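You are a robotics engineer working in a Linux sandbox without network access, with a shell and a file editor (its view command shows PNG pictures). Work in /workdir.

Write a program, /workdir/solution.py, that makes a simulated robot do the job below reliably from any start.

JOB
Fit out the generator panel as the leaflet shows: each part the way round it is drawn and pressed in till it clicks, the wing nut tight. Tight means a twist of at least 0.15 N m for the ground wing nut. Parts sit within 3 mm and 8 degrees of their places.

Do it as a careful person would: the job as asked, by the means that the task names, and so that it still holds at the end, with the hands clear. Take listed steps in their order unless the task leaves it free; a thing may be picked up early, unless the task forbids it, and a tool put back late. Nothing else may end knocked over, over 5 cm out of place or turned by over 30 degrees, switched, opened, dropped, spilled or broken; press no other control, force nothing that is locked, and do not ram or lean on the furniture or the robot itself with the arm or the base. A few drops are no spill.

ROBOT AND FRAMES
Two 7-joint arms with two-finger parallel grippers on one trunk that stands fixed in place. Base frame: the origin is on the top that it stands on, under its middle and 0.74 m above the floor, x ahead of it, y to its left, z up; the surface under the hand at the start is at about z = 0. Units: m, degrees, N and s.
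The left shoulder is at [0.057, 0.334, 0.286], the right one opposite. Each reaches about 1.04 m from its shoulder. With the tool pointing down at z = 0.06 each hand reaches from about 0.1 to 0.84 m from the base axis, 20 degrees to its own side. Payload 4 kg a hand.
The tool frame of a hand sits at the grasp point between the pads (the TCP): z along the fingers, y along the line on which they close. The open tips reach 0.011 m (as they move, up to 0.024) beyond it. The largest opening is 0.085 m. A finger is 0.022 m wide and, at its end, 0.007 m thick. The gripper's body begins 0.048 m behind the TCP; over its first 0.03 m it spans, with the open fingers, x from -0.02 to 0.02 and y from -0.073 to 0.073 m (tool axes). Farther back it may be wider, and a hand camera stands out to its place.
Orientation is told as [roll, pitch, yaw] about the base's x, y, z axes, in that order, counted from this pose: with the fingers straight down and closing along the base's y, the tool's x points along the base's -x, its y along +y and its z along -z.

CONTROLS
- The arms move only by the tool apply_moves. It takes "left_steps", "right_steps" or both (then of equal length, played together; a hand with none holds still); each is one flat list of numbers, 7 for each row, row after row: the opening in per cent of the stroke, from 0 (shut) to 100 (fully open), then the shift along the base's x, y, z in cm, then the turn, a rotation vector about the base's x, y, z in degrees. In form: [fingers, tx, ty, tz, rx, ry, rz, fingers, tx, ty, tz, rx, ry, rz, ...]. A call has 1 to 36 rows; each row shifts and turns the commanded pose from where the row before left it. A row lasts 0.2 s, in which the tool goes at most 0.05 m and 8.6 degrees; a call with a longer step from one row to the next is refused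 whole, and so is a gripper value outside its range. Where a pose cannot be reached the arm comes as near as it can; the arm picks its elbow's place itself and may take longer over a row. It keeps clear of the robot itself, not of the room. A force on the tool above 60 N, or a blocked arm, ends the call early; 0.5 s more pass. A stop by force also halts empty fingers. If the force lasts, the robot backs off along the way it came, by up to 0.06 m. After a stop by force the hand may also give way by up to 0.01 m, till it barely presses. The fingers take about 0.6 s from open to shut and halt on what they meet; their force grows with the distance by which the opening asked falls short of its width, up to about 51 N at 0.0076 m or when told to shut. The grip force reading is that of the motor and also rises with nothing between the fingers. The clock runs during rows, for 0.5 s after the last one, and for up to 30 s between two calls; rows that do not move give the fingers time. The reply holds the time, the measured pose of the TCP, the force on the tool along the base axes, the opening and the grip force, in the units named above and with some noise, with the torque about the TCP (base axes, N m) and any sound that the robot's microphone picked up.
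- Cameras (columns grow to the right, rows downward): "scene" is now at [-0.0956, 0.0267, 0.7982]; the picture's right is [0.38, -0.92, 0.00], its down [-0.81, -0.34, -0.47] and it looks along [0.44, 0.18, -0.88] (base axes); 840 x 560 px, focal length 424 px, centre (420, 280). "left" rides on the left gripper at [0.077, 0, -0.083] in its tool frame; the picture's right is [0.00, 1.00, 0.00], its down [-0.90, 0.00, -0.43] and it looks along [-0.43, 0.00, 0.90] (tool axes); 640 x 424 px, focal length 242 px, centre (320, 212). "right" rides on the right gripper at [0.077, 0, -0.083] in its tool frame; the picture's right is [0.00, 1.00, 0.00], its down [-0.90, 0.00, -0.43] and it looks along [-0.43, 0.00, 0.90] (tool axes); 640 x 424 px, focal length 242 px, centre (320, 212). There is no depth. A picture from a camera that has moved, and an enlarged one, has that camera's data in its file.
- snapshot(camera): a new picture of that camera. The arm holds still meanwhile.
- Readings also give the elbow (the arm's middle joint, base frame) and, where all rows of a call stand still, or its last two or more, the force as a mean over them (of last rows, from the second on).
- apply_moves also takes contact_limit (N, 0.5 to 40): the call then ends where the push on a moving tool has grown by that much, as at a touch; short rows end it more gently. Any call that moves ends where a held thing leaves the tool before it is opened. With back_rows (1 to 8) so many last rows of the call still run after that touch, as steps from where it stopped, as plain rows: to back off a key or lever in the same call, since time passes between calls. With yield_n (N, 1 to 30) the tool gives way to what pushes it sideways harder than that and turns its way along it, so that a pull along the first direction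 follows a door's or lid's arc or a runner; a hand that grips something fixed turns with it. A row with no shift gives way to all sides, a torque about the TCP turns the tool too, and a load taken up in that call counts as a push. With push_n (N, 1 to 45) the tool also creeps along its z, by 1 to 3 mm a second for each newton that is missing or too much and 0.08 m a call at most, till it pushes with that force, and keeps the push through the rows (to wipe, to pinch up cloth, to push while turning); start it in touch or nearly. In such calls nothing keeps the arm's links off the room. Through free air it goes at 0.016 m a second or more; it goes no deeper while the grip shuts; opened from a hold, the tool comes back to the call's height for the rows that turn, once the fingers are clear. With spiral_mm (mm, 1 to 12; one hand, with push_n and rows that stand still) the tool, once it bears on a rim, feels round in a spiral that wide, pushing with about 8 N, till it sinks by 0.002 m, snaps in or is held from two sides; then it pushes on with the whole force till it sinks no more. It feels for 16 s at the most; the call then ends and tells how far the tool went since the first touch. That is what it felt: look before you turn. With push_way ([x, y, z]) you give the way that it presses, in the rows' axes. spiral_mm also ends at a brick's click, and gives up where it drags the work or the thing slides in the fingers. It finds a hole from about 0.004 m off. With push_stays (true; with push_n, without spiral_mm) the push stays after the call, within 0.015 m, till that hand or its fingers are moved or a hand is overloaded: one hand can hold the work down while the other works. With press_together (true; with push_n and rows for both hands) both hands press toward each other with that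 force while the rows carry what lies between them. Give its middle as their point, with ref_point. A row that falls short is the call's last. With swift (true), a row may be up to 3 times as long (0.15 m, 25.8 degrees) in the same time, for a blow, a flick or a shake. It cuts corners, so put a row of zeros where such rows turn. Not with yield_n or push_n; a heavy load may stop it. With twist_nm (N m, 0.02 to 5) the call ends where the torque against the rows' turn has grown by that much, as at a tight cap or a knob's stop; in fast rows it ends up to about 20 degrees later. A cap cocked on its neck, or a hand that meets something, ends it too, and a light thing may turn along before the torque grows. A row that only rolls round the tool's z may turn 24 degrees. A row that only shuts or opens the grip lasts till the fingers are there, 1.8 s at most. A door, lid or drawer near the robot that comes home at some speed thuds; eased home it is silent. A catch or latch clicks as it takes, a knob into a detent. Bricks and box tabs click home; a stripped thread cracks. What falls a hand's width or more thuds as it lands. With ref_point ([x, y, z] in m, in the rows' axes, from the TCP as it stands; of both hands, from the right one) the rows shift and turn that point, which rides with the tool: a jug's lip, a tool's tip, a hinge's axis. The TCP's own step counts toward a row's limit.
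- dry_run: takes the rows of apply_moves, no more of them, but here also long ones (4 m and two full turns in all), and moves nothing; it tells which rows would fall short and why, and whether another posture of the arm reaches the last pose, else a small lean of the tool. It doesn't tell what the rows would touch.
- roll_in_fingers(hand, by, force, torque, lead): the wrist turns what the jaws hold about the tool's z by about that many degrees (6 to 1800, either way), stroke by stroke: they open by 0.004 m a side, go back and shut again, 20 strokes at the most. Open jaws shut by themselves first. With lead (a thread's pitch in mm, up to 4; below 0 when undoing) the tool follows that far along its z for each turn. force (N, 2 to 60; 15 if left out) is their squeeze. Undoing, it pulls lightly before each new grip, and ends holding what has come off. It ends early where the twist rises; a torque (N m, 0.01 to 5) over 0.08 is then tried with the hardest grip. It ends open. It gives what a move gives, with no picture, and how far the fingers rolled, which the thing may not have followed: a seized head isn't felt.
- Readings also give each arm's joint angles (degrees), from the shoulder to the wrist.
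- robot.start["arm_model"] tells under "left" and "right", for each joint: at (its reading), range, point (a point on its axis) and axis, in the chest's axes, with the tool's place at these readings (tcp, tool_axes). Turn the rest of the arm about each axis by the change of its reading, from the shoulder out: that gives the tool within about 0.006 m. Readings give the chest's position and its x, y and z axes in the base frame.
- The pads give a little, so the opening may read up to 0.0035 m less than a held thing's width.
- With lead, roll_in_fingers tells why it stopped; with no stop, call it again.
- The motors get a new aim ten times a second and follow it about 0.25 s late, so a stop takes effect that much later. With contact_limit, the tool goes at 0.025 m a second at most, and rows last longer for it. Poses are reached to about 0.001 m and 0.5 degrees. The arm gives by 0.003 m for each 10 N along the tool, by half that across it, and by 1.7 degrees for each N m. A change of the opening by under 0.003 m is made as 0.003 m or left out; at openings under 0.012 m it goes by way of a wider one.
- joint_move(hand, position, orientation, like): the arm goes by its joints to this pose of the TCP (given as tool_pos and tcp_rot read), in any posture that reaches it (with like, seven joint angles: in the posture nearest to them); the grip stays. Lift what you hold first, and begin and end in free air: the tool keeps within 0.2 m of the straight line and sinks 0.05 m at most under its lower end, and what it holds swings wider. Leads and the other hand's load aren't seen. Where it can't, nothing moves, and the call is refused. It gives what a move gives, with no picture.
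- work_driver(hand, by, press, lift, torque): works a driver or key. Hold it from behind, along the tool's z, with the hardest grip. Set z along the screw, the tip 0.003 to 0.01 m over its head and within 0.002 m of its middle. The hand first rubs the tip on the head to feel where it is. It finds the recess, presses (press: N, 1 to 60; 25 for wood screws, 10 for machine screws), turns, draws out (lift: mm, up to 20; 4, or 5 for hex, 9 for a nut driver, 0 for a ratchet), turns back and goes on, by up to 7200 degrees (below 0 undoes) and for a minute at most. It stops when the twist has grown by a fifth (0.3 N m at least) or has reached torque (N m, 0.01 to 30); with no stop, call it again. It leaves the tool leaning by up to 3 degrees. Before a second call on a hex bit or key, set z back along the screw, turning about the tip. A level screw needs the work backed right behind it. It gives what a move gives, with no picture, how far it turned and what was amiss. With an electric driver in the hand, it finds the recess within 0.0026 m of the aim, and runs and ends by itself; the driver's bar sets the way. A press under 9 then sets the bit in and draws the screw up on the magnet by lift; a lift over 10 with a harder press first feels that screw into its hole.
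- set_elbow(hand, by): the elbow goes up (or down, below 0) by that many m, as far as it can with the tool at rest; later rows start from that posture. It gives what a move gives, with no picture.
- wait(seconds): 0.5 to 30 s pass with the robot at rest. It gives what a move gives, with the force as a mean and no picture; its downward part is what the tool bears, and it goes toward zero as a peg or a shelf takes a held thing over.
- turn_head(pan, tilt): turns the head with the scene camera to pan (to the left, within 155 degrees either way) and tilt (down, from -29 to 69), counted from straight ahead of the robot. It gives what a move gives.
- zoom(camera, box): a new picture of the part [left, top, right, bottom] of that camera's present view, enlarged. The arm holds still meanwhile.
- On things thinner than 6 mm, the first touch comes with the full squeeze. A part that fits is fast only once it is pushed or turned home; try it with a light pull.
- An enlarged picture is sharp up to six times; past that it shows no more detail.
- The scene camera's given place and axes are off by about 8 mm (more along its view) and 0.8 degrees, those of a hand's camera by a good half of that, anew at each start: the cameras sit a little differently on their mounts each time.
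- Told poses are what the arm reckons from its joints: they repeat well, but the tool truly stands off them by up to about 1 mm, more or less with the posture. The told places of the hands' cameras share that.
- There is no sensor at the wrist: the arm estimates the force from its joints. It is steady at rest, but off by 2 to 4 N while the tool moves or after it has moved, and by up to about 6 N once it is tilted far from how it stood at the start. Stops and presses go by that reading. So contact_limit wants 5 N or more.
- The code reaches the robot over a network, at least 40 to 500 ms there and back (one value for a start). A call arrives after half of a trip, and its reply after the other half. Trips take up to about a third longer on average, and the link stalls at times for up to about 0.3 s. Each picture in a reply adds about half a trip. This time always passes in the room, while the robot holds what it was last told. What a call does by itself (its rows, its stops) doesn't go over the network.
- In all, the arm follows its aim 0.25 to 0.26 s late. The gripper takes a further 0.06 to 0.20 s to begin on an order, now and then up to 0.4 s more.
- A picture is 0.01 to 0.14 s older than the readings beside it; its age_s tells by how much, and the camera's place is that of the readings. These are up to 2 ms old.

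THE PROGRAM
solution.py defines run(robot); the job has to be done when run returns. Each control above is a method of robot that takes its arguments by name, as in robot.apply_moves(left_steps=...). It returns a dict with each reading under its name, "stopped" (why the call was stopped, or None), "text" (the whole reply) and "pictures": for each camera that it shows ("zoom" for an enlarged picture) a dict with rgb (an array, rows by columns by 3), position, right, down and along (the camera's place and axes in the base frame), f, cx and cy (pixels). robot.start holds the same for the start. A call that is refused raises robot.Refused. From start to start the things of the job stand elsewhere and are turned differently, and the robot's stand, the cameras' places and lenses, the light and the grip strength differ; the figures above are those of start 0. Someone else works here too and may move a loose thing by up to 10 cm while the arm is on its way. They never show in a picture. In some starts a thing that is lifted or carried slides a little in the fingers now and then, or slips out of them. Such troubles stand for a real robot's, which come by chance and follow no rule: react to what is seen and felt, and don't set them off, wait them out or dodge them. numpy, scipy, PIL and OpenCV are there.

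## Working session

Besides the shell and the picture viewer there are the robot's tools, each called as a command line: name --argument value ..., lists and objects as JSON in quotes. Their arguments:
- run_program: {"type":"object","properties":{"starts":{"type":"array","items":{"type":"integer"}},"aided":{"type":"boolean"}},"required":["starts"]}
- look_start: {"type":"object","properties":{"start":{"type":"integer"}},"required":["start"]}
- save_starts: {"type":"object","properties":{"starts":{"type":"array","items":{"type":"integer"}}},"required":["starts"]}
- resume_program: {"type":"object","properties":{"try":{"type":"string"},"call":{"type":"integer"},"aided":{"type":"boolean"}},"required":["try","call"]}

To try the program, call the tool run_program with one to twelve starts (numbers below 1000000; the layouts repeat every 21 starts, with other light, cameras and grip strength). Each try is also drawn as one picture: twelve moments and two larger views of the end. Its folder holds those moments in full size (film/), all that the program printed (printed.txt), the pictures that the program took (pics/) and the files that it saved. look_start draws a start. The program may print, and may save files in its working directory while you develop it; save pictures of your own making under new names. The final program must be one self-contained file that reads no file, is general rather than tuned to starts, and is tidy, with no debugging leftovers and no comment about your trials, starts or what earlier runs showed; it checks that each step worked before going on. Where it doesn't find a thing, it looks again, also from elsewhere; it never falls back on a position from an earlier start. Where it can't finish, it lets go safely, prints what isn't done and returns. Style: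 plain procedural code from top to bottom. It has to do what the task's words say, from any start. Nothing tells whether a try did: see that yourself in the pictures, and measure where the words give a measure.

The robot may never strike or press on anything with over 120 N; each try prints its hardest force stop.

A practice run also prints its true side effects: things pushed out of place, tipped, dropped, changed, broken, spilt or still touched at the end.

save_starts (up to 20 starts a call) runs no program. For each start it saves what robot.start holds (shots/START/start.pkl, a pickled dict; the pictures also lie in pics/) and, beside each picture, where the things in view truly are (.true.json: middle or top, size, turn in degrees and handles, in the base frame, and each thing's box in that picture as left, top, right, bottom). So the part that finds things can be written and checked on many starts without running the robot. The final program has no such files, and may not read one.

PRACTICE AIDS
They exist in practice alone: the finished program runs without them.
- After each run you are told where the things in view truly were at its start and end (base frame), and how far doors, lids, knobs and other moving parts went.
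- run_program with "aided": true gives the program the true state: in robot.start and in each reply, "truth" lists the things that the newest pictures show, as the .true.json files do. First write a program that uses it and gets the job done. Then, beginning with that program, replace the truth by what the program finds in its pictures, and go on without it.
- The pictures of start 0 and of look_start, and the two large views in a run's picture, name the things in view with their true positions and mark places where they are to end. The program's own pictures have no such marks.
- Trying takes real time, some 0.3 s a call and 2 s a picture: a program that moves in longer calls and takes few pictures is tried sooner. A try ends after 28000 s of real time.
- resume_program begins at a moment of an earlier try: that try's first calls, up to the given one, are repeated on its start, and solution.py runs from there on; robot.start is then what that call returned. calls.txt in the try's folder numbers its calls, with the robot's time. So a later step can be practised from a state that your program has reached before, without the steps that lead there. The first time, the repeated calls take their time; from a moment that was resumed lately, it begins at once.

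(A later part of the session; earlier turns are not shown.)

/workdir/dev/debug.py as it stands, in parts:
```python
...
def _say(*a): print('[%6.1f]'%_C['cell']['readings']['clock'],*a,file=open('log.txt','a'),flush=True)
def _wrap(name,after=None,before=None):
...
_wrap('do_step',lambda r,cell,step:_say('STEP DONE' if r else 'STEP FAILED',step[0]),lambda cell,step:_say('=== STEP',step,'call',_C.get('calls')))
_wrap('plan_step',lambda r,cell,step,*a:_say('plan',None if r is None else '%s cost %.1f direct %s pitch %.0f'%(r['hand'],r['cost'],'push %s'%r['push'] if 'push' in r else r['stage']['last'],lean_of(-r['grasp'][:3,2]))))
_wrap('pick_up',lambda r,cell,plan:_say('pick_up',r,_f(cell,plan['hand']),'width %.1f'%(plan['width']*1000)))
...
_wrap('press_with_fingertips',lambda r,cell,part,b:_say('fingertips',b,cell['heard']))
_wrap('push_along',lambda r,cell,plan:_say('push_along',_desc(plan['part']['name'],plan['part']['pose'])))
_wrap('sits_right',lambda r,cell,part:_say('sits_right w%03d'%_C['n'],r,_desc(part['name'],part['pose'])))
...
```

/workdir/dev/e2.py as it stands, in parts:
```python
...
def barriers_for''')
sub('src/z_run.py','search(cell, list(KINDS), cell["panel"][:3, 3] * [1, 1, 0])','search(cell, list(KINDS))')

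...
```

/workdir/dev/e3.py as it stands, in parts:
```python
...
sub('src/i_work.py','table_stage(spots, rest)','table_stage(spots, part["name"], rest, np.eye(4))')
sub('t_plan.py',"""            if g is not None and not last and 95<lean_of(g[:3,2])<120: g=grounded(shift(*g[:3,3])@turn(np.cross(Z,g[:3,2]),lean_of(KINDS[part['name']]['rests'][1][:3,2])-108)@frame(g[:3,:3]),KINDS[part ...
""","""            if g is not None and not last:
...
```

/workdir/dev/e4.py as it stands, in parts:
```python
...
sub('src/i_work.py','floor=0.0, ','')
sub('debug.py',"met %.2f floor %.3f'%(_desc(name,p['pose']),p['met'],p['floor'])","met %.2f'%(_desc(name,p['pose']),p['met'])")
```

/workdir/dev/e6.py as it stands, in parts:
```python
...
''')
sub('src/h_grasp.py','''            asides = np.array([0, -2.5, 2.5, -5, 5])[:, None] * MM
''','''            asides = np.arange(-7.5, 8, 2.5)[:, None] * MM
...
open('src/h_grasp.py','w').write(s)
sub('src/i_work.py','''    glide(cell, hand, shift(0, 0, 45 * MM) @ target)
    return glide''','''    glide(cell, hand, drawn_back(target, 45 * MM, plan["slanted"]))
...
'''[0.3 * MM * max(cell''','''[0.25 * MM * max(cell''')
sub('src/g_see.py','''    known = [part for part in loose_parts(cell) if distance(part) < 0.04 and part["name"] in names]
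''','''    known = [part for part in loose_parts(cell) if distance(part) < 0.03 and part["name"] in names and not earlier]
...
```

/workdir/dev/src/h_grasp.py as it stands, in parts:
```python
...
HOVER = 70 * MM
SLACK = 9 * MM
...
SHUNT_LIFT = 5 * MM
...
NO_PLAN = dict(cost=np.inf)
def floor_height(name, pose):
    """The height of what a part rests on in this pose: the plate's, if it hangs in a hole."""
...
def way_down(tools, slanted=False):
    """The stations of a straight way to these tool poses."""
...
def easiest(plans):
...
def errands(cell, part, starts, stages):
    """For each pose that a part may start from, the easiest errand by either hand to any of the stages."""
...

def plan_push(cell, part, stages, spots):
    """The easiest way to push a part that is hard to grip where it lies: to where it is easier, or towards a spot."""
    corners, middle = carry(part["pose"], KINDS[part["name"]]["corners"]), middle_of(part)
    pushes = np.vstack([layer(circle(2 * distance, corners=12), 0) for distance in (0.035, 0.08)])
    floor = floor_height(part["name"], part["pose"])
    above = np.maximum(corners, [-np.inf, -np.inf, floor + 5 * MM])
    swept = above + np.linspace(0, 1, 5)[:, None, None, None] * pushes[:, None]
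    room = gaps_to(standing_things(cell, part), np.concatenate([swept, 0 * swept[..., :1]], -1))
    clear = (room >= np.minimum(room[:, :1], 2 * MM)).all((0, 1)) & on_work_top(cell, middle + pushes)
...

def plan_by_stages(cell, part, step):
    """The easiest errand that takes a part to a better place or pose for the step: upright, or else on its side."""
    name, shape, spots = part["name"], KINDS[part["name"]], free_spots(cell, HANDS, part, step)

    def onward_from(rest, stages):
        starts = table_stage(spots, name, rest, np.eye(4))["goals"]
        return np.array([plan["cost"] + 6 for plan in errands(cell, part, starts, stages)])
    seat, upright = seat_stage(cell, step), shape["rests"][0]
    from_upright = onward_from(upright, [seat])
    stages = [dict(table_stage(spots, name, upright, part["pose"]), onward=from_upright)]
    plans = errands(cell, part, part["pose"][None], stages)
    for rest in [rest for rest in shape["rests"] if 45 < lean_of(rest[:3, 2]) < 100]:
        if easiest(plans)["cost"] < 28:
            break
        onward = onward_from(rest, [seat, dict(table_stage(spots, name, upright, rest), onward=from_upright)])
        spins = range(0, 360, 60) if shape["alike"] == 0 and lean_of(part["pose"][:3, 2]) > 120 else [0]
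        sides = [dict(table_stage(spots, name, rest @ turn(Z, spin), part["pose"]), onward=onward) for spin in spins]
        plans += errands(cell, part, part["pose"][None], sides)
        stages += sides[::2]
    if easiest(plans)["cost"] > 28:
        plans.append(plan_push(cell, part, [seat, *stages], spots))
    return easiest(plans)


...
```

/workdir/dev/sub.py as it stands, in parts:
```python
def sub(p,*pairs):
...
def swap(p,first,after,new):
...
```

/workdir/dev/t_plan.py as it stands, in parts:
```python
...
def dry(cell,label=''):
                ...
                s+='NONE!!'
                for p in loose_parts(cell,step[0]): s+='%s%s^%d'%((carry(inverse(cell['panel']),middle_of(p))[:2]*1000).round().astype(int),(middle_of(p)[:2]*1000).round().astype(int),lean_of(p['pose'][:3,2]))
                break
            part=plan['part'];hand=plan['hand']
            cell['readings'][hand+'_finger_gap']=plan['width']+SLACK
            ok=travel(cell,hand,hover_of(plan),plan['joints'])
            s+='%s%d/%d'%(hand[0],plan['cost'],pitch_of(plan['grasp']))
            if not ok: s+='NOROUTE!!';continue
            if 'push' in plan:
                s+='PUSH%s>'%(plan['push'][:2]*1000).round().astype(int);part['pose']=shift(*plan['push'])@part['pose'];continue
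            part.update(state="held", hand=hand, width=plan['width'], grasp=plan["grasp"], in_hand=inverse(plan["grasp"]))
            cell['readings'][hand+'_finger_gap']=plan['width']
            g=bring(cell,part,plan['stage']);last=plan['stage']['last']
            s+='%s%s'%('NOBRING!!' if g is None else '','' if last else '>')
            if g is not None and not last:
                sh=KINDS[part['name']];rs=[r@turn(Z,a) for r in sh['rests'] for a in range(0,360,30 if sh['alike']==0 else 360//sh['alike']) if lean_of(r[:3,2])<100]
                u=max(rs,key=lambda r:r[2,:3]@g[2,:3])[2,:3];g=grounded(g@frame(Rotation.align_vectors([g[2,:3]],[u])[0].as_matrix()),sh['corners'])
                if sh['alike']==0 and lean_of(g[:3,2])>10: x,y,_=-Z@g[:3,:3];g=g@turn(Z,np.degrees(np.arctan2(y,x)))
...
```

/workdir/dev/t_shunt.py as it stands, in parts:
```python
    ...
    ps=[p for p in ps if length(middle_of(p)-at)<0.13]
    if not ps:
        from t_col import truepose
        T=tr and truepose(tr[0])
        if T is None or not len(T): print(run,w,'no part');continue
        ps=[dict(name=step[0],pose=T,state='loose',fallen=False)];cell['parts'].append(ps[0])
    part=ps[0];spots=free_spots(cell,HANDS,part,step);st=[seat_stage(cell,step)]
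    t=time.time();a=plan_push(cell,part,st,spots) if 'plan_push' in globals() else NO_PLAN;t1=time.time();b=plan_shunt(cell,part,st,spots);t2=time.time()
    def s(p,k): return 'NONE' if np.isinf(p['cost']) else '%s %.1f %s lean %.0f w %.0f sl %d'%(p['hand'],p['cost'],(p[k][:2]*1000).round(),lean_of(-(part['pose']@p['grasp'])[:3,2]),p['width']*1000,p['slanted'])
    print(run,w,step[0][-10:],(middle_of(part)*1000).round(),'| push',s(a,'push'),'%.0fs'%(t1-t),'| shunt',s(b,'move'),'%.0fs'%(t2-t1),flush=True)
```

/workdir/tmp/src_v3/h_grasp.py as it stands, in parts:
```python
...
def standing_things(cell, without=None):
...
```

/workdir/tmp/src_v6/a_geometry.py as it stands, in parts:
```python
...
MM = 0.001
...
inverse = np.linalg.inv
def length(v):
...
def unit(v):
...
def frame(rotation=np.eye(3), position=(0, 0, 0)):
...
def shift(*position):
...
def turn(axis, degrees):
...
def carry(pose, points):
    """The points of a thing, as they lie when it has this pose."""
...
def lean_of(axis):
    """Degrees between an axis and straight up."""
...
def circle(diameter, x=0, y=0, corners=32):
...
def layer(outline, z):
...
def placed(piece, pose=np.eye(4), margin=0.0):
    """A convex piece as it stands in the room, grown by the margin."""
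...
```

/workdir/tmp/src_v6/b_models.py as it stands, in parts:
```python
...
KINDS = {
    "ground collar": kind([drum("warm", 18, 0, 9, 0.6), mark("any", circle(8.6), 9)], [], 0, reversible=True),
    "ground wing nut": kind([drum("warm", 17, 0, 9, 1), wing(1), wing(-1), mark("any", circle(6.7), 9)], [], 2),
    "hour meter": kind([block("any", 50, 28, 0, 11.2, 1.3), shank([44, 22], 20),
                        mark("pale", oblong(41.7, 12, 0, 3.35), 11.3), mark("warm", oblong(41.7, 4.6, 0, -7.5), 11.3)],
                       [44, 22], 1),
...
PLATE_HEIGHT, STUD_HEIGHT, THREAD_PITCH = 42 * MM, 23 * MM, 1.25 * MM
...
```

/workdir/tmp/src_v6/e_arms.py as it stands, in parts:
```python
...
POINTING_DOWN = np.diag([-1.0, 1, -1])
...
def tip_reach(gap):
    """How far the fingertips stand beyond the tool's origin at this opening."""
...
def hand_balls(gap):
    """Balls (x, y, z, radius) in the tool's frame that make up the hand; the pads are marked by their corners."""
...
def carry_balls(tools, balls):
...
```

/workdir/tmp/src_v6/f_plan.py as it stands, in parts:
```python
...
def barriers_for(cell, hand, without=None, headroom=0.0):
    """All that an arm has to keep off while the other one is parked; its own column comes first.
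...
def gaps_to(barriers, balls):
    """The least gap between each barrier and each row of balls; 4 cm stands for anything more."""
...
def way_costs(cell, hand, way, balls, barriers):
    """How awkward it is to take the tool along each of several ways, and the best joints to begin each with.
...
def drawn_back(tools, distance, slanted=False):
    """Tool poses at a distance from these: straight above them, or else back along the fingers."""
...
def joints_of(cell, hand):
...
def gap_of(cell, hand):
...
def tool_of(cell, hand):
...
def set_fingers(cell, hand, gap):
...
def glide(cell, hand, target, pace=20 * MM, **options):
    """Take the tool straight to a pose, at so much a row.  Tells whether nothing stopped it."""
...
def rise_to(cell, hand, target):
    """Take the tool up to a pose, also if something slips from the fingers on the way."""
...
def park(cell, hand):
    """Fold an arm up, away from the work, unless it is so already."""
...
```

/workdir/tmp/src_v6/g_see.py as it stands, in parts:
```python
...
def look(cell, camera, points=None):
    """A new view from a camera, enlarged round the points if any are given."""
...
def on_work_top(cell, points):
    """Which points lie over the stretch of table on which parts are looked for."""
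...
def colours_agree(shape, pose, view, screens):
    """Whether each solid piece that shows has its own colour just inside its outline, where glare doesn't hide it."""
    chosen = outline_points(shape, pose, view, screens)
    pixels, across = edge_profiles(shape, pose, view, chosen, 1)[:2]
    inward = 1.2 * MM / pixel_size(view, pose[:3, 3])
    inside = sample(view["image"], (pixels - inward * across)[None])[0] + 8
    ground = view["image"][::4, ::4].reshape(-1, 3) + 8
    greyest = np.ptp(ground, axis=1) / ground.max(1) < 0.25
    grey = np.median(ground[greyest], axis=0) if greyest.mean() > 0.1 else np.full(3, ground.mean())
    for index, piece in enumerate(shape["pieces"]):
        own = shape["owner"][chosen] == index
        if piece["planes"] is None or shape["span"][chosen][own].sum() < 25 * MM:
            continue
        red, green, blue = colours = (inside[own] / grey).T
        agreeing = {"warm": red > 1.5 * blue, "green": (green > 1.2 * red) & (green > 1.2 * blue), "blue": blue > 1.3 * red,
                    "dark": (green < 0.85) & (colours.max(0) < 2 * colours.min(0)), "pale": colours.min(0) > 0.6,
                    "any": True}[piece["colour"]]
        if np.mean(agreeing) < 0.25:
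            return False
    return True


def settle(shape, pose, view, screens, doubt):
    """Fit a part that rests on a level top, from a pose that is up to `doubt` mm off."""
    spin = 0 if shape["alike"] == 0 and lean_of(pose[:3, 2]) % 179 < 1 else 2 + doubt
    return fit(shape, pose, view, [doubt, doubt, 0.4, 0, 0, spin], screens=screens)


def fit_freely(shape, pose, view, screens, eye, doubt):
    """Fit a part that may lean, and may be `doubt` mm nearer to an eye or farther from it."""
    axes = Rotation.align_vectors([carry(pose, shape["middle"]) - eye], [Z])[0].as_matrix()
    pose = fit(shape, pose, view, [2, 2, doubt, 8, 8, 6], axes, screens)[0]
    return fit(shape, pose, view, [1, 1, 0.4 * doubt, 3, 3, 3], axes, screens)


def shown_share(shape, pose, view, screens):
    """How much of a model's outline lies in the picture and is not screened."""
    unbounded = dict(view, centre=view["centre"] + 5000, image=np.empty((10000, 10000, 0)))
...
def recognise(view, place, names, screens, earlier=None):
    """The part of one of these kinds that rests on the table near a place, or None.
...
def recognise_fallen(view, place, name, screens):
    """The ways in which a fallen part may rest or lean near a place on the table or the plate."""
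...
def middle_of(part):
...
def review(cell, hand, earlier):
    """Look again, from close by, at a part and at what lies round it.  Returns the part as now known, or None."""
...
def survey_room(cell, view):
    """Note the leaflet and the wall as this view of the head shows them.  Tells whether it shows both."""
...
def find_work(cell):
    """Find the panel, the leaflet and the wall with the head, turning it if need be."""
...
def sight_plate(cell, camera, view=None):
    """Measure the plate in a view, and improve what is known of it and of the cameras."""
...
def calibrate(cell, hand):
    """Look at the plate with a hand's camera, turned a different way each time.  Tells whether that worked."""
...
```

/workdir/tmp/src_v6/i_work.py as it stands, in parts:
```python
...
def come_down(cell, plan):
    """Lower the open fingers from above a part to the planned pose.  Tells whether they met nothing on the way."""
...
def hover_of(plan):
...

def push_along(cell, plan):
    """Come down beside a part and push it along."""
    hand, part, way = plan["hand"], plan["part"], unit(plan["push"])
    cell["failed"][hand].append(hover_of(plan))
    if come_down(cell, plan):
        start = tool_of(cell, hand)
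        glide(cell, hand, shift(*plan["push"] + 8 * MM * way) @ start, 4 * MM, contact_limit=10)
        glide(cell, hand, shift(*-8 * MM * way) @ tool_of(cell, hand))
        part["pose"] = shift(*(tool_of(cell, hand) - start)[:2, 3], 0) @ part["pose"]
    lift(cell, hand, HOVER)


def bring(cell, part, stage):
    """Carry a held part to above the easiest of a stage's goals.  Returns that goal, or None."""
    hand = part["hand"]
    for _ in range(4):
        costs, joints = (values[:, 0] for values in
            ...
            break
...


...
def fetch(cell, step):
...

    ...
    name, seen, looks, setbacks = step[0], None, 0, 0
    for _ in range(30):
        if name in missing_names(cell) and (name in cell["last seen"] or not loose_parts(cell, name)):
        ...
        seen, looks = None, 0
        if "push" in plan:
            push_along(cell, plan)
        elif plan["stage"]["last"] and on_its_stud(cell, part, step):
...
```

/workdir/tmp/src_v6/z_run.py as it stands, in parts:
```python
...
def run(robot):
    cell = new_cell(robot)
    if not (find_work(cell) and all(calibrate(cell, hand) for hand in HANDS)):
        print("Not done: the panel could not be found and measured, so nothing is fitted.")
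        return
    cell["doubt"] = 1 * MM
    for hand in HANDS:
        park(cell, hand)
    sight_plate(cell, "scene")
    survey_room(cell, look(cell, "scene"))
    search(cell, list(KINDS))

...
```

```bash
cd /workdir/dev; python3 - <<'EOF'
s=open('t_shunt.py').read()
a=s.index("    if not ps:");b=s.index("    part=ps[0]")
s=s[:a]+'''    if not ps:
        pl=d['points'].mean(0) if d['points'] is not None else at
        p=recognise(v,pl,[step[0]],[])
        if p is None:
            g=recognise_fallen(v,pl,step[0],[]);p=max(g,key=lambda p:p['worth'],default=None)
        if p is None: print(run,w,'no part');continue
        ps=[p];cell['parts'].append(p)
'''+s[b:]
open('t_shunt.py','w').write(s)
EOF
(timeout 570 python3 t_shunt.py 024 023_start26 023_start27 > ../tmp/o1.txt 2>&1 &  timeout 570 python3 t_shunt.py 021 022 > ../tmp/o2.txt 2>&1; wait); cat ../tmp/o1.txt ../tmp/o2.txt
```

```text
023_start26 74 et breaker [142. 173.  11.] | push right 80.5 [-57. -57.] lean 0 w 0 sl 0 5s | shunt right 80.1 [-126.  -34.] lean 0 w 42 sl 0 7s
023_start26 80 et breaker [ 88. 114.  11.] | push right 20.8 [-21.  77.] lean 0 w 0 sl 0 10s | shunt right 26.2 [-21.  77.] lean 0 w 36 sl 0 12s
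023_start27 70 et breaker [ 67. -62.  11.] | push left 79.9 [-57. -57.] lean 20 w 0 sl 0 10s | shunt left 30.5 [  34. -126.] lean 33 w 42 sl 0 6s
024_start36 68 et breaker [141. 330.  11.] | push right 87.6 [-21. -77.] lean 20 w 0 sl 0 5s | shunt right 89.8 [ -34. -126.] lean 33 w 41 sl 0 2s
024_start36 73 no part
024_start36 80 et breaker [123. 307.  10.] | push right 99.8 [25. 25.] lean 40 w 0 sl 0 4s | shunt NONE 1s
024_start36 89 et breaker [139. 334.  11.] | push right 90.8 [-21. -77.] lean 40 w 0 sl 0 4s | shunt right 94.0 [-21. -77.] lean 30 w 38 sl 0 1s
024_start36 96 et breaker [140. 323.  11.] | push right 88.2 [-21. -77.] lean 20 w 0 sl 0 4s | shunt right 89.2 [ -34. -126.] lean 33 w 37 sl 0 2s
024_start36 103 et breaker [105. 268.  10.] | push right 24.9 [-25. -25.] lean 20 w 0 sl 0 6s | shunt right 30.5 [-10. -39.] lean 33 w 36 sl 0 2s
024_start36 107 et breaker [ 79. 251.  10.] | push right 25.7 [-34.  -9.] lean 20 w 0 sl 0 5s | shunt right 30.1 [ 10. -39.] lean 33 w 37 sl 0 4s
024_start36 113 et breaker [ 48. 246.  11.] | push right 24.9 [-34.  -9.] lean 20 w 0 sl 0 5s | shunt right 29.5 [ 21. -77.] lean 21 w 41 sl 0 3s
022_start10 59 d wing nut [354. 125.  50.] | push right 90.7 [-77.  21.] lean 0 w 0 sl 0 4s | shunt right 93.8 [-92.  92.] lean 0 w 17 sl 0 16s
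022_start10 59 d wing nut [354. 125.  50.] | push right 90.7 [-77.  21.] lean 0 w 0 sl 0 5s | shunt right 93.8 [-92.  92.] lean 0 w 17 sl 0 15s
022_start10 130 no part
022_start19 125 et breaker [-39.  94.  10.] | push right 22.9 [-77.  21.] lean 20 w 0 sl 0 11s | shunt right 28.2 [10. 39.] lean 15 w 38 sl 0 14s
022_start19 226 ssory port [  2. -75.  16.] | push left 82.0 [ 77. -21.] lean 20 w 0 sl 0 6s | shunt left 81.7 [ 57. -57.] lean 21 w 31 sl 0 3s
022_start6 307 et breaker [ 65. -60.  11.] | push left 87.0 [34.  9.] lean 20 w 0 sl 0 7s | shunt left 31.5 [  34. -126.] lean 33 w 42 sl 0 4s
022_start9 228 d wing nut [ 72. -39.   5.] | push left 84.3 [21. 77.] lean 40 w 0 sl 0 8s | shunt left 83.7 [ 92. -92.] lean 30 w 28 sl 0 3s
022_start9 236 d wing nut [ 89. -26.   8.] | push right 83.0 [-21.  77.] lean 20 w 0 sl 0 4s | shunt right 83.7 [-34. 126.] lean 30 w 24 sl 1 1s
022_start9 245 d wing nut [ 96. -23.   6.] | push left 81.7 [ 21. -77.] lean 20 w 0 sl 0 3s | shunt left 80.7 [  34. -126.] lean 21 w 28 sl 0 2s
022_start9 268 d wing nut [ 91. -11.  11.] | push right 80.7 [-21.  77.] lean 20 w 0 sl 0 3s | shunt right 81.1 [-34. 126.] lean 30 w 18 sl 1 1s
022_start9 277 d wing nut [109.  40.   9.] | push right 75.4 [-21.  77.] lean 20 w 0 sl 0 3s | shunt right 77.1 [-21.  77.] lean 21 w 20 sl 0 4s
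022_start9 286 d wing nut [103.  53.   8.] | push right 77.4 [-21.  77.] lean 20 w 0 sl 0 3s | shunt right 77.5 [-34. 126.] lean 15 w 18 sl 0 4s
022_start9 300 d wing nut [ 98. 124.   7.] | push left 78.9 [21. 77.] lean 40 w 0 sl 0 2s | shunt right 76.4 [21. 77.] lean 0 w 31 sl 0 2s
022_start9 309 d wing nut [126. 186.   8.] | push right 74.4 [-57. -57.] lean 0 w 0 sl 0 3s | shunt right 76.2 [-57. -57.] lean 0 w 26 sl 0 9s
022_start9 309 d wing nut [126. 186.   8.] | push right 74.4 [-57. -57.] lean 0 w 0 sl 0 4s | shunt right 76.2 [-57. -57.] lean 0 w 26 sl 0 10s
```

```bash
cd /workdir/dev; python3 - <<'EOF'
from sub import *
swap('src/h_grasp.py','def plan_push(','def plan_by_stages(','''def short_moves(cell, part, stages, spots):
    """The short, level moves for which a part has room, and what it would cost to go on after each.

    Where no errand could follow, a move is the better the nearer it takes the part to one of the spots."""
    corners, middle = carry(part["pose"], KINDS[part["name"]]["corners"]), middle_of(part)
    moves = np.vstack([layer(circle(2 * distance, corners=12), 0) for distance in (0.035, 0.08, 0.13)])
    swept = corners + SHUNT_LIFT * Z + np.linspace(0, 1, 9)[:, None, None, None] * moves[:, None]
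    room = gaps_to(standing_things(cell, part), np.concatenate([swept, 0 * swept[..., :1]], -1))
    clear = (room >= np.minimum(room[:, :1], 3 * MM)).all((0, 1)) & on_work_top(cell, middle + moves)
    if floor_height(part["name"], part["pose"]) >= PLATE_HEIGHT:
        clear &= (np.abs(carry(inverse(cell["panel"]), middle + moves))[:, :2] < [0.17, 0.06]).all(1)
    onward = errands(cell, part, np.array([shift(*move) @ part["pose"] for move in moves]), stages)
    astray = length(np.array(spots)[:, None] - middle - moves).min(0)
    return moves[clear], (np.minimum([plan["cost"] + 4 for plan in onward], 70 + 80 * astray) + 20 * astray)[clear]


def pinches_for(part):
    """Ways to pinch a part across any of its widths.  Yields each width with the tool's poses for it."""
    corners, middle = carry(part["pose"], KINDS[part["name"]]["corners"]), middle_of(part)
    floor = floor_height(part["name"], part["pose"])
    for heading in range(0, 180, 15):
        closing = turn(Z, heading)[:3, 1]
        reaches = (corners - middle) @ closing
        width, centre = np.ptp(reaches), middle + closing * (reaches.max() + reaches.min()) / 2
        askew = min(np.degrees(0.5 * (corners[:, 2].max() - floor) / width), 18)
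        tools = np.array([shift(*centre) @ turn(Z, heading + half) @ turn(X, roll) @ frame(POINTING_DOWN) @ turn(Y, pitch)
                          for half in (0, 180) for roll in (0, -askew, askew) for pitch in range(-60, 61, 15)])
        yield width, skimming(tools @ shift(0, 0, 8 * MM - tip_reach(width)), width, floor)


def pushes_for(part, move):
    """The tool's poses in which the fingers, nearly shut, stand behind a part to push it along a move."""
    corners, middle = carry(part["pose"], KINDS[part["name"]]["corners"]), middle_of(part)
    behind = middle - unit(move) * (((middle - corners) @ unit(move)).max() + 22 * MM)
    heading = np.degrees(np.arctan2(move[1], move[0]))
    tools = np.array([shift(*behind) @ turn(turn(Z, bearing)[:3, 0], lean) @ turn(Z, heading + yaw) @ frame(POINTING_DOWN)
                      @ shift(aside * MM, 0, -tip_reach(SLACK)) for lean in (0, 20, 40, 60)
                      for bearing in range(0, 360, 45) for yaw in (90, 180, 270) for aside in (0, -9, 9)])
    tools = skimming(tools, SLACK, floor_height(part["name"], part["pose"]))
    body = [placed(KINDS[part["name"]]["hull"], part["pose"], 2 * MM)]
    return tools[np.min([gaps_to(body, carry_balls(station, hand_balls(SLACK)))[0] for station in way_down(tools)], 0) > 0]


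def skimming(tools, gap, floor):
    """These tool poses, raised or lowered till the fingertips are just off the floor."""
    tools[:, 2, 3] += floor + 2.5 * MM - carry_balls(tools, hand_balls(gap))[..., 2].min(1)
    return tools


def shunt_by(cell, hand, part, width, tools, slanted, moves, onward):
    """The easiest way for a hand to come to one of these tool poses and to make one of the moves from there."""
    balls, barriers = hand_balls(width + SLACK), barriers_for(cell, hand, part)
    if len(tools):
        tools = tools[np.isfinite(way_costs(cell, hand, way_down(tools, slanted), balls, barriers)[0])]
    if not len(tools):
        return NO_PLAN
    tools, chosen = np.repeat(tools, len(moves), axis=0), np.tile(np.arange(len(moves)), len(tools))
    moved = np.array([[shift(*share * move) for move in moves] for share in (0.3, 0.6, 0.85, 1.1)])[:, chosen] @ tools
    costs, joints = way_costs(cell, hand, [*way_down(tools, slanted), *moved, drawn_back(moved[-1], HOVER, slanted)], balls, barriers)
    costs += onward[chosen] + lean_of(-tools[:, :3, 2]) / 20 + 2 * slanted + length(joints - joints_of(cell, hand)) / 120
    best = costs.argmin()
    return dict(cost=costs[best], hand=hand, part=part, width=width, grasp=inverse(part["pose"]) @ tools[best],
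                joints=joints[best], slanted=slanted, move=moves[chosen[best]])


def plan_shunt(cell, part, stages, spots):
    """The easiest way to move a part a little that is hard to grip where it lies: in a pinch, or failing that by a push."""
    moves, onward = short_moves(cell, part, stages, spots)
    if not len(moves):
        return NO_PLAN
    plans = [shunt_by(cell, hand, part, width, tools, slanted, moves, onward + 100 * width)
             for hand in HANDS for width, tools in pinches_for(part) for slanted in (False, True)]
    plans += [shunt_by(cell, hand, part, 0, pushes_for(part, move), False, move[None], np.array([cost + 25]))
              for hand in HANDS for move, cost in zip(moves, onward) if length(move) < 0.05]
    return easiest(plans)


''')
sub('src/h_grasp.py','plans.append(plan_push(cell','plans.append(plan_shunt(cell')
swap('src/i_work.py','def push_along(','def bring(','''def shunt(cell, plan):
    """Move a part a little: pinched and just off the table, or pushed along it.  Then see how it lies."""
    hand, part, width, move = plan["hand"], plan["part"], plan["width"], plan["move"]
    cell["failed"][hand].append(hover_of(plan))
    if come_down(cell, plan):
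        start = tool_of(cell, hand)
        if width:
            set_fingers(cell, hand, 0)
            if gap_of(cell, hand) > 3 * MM and glide(cell, hand, shift(0, 0, SHUNT_LIFT) @ start):
                glide(cell, hand, shift(*move + SHUNT_LIFT * Z) @ start, 5 * MM, contact_limit=10)
                glide(cell, hand, shift(0, 0, -SHUNT_LIFT) @ tool_of(cell, hand), 3 * MM, contact_limit=7)
            set_fingers(cell, hand, width + SLACK)
        else:
            glide(cell, hand, shift(*move + 8 * MM * unit(move)) @ start, 4 * MM, contact_limit=10)
            glide(cell, hand, shift(*-8 * MM * unit(move)) @ tool_of(cell, hand))
        part["pose"] = shift(*(tool_of(cell, hand) - start)[:2, 3], 0) @ part["pose"]
    rise_to(cell, hand, drawn_back(tool_of(cell, hand), HOVER, plan["slanted"]))
    review(cell, hand, part)


''')
sub('src/i_work.py','''        if "push" in plan:
            push_along(cell, plan)''','''        if "move" in plan:
            shunt(cell, plan)''','for _ in range(30):','for _ in range(45):')
sub('debug.py',"""'push %s'%r['push'] if 'push' in r""","""'shunt w %.0f %s'%(r['width']*1000,r['move']) if 'move' in r""","""_wrap('push_along',lambda r,cell,plan:_say('push_along',""","""_wrap('shunt',lambda r,cell,plan:_say('shunted',""")
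sub('t_plan.py',"""if 'push' in plan:
                s+='PUSH%s>'%(plan['push'][:2]*1000).round().astype(int);part['pose']=shift(*plan['push'])@part['pose'];continue""","""if 'move' in plan:
                s+='SHUNT%d%s>'%(plan['width']*1000,(plan['move'][:2]*1000).round().astype(int));part['pose']=shift(*plan['move'])@part['pose'];continue""")
EOF
grep -n push t_sum.py t_np.py drops.py; (timeout 570 python3 t_shunt.py 024 023 > ../tmp/o1.txt 2>&1 &  timeout 570 python3 t_shunt.py 022_start19 022_start6 022_start10 > ../tmp/o2.txt 2>&1; wait); cat ../tmp/o1.txt ../tmp/o2.txt
```

```text
t_sum.py:8:        for k,p in (('left','left the tool'),('search','search '),('sF','search False'),('noplan','plan None'),('pickF','pick_up False'),('setinF','set_in False'),('sitsF',r'sits_right w\d+ False'),('tips','fingertips'),('push','push_along'),('bringF','bring FAILED'),('aside','put_aside'),('swingF',r'swing \w+ False'),('REF','REFUSED'),('inhandF',r'in hand w\d+ False'),('tightF','tighten False'),('force','force on the tool (?:rose|was|went|above)|blocked'),('revF','review None'),('hunt','hunt w'),('thr','THREADED')):
t_np.py:20:        p=plan_step(cell,step);print('  plan',p and (p['hand'],round(p['cost'],1),p.get('push')))
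023_start26 74 et breaker [142. 173.  11.] | push NONE 0s | shunt right 80.2 [-77. -21.] lean 0 w 42 sl 0 11s
023_start26 80 et breaker [ 88. 114.  11.] | push NONE 0s | shunt right 23.1 [-21.  77.] lean 23 w 36 sl 0 16s
023_start27 70 et breaker [ 67. -62.  11.] | push NONE 0s | shunt left 27.0 [  34. -126.] lean 34 w 42 sl 0 14s
023_start32 45 und collar [78.  6.  4.] | push NONE 0s | shunt left 17.1 [  34. -126.] lean 33 w 18 sl 1 11s
023_start32 49 und collar [70. 17.  5.] | push NONE 0s | shunt right 18.8 [  34. -126.] lean 30 w 18 sl 1 10s
023_start32 53 und collar [ 73. -17.   5.] | push NONE 0s | shunt left 16.9 [ 92. -92.] lean 45 w 18 sl 1 13s
024_start36 68 et breaker [141. 330.  11.] | push NONE 0s | shunt right 89.8 [ -34. -126.] lean 34 w 41 sl 0 5s
024_start36 73 no part
024_start36 80 et breaker [123. 307.  10.] | push NONE 0s | shunt left 119.5 [ -9. -34.] lean 40 w 0 sl 0 3s
024_start36 89 et breaker [139. 334.  11.] | push NONE 0s | shunt right 94.2 [-21. -77.] lean 30 w 38 sl 0 4s
024_start36 96 et breaker [140. 323.  11.] | push NONE 0s | shunt right 89.5 [ -34. -126.] lean 35 w 37 sl 0 2s
024_start36 103 et breaker [105. 268.  10.] | push NONE 0s | shunt right 26.5 [ -9. -34.] lean 35 w 36 sl 0 2s
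024_start36 107 et breaker [ 79. 251.  10.] | push NONE 0s | shunt right 26.0 [  9. -34.] lean 34 w 37 sl 0 2s
024_start36 113 et breaker [ 48. 246.  11.] | push NONE 0s | shunt right 26.0 [-25. -25.] lean 45 w 37 sl 0 2s
022_start10 59 d wing nut [354. 125.  50.] | push NONE 0s | shunt right 93.7 [-92.  92.] lean 0 w 17 sl 0 23s
022_start10 59 d wing nut [354. 125.  50.] | push NONE 0s | shunt right 93.7 [-92.  92.] lean 0 w 17 sl 0 27s
022_start10 130 no part
022_start19 125 et breaker [-39.  94.  10.] | push NONE 0s | shunt right 24.2 [ 9. 34.] lean 15 w 38 sl 0 23s
022_start19 226 ssory port [  2. -75.  16.] | push NONE 0s | shunt left 82.1 [ 57. -57.] lean 23 w 31 sl 0 7s
022_start6 307 et breaker [ 65. -60.  11.] | push NONE 0s | shunt left 28.2 [  34. -126.] lean 34 w 42 sl 0 9s
```

```bash
cd /workdir/dev; python3 - <<'EOF'
from sub import *
sub('src/g_see.py','''            return True
    return good >= 2''','''            return True
    return good >= 2


def get_bearings(cell):
    """Find the work with the head and measure it with all three cameras.  Tells whether that worked."""
    for _ in range(3):
        cell.update(sightings=[], failed={hand: [] for hand in HANDS}, doubt=10 * MM,
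                    errors={camera: np.zeros(6) for camera in cell["wide"]})
        if find_work(cell) and all(calibrate(cell, hand) for hand in HANDS):
            cell["doubt"] = 1 * MM
            for hand in HANDS:
                park(cell, hand)
            sight_plate(cell, "scene")
            survey_room(cell, look(cell, "scene"))
            return True
        look(cell, "scene")
    return False''')
sub('src/z_run.py','''    if not (find_work(cell) and all(calibrate(cell, hand) for hand in HANDS)):
        print("Not done: the panel could not be found and measured, so nothing is fitted.")
        return
    cell["doubt"] = 1 * MM
    for hand in HANDS:
        park(cell, hand)
    sight_plate(cell, "scene")
    survey_room(cell, look(cell, "scene"))
''','''    if not get_bearings(cell):
        print("Not done: the panel could not be found and measured, so nothing is fitted.")
        return
''')
sub('t_sum.py',"('push','push_along')","('shunt','shunted')")
sub('t_np.py',"p.get('push')","p.get('move')")
EOF
python3 build.py
```

```text
2158 lines
```

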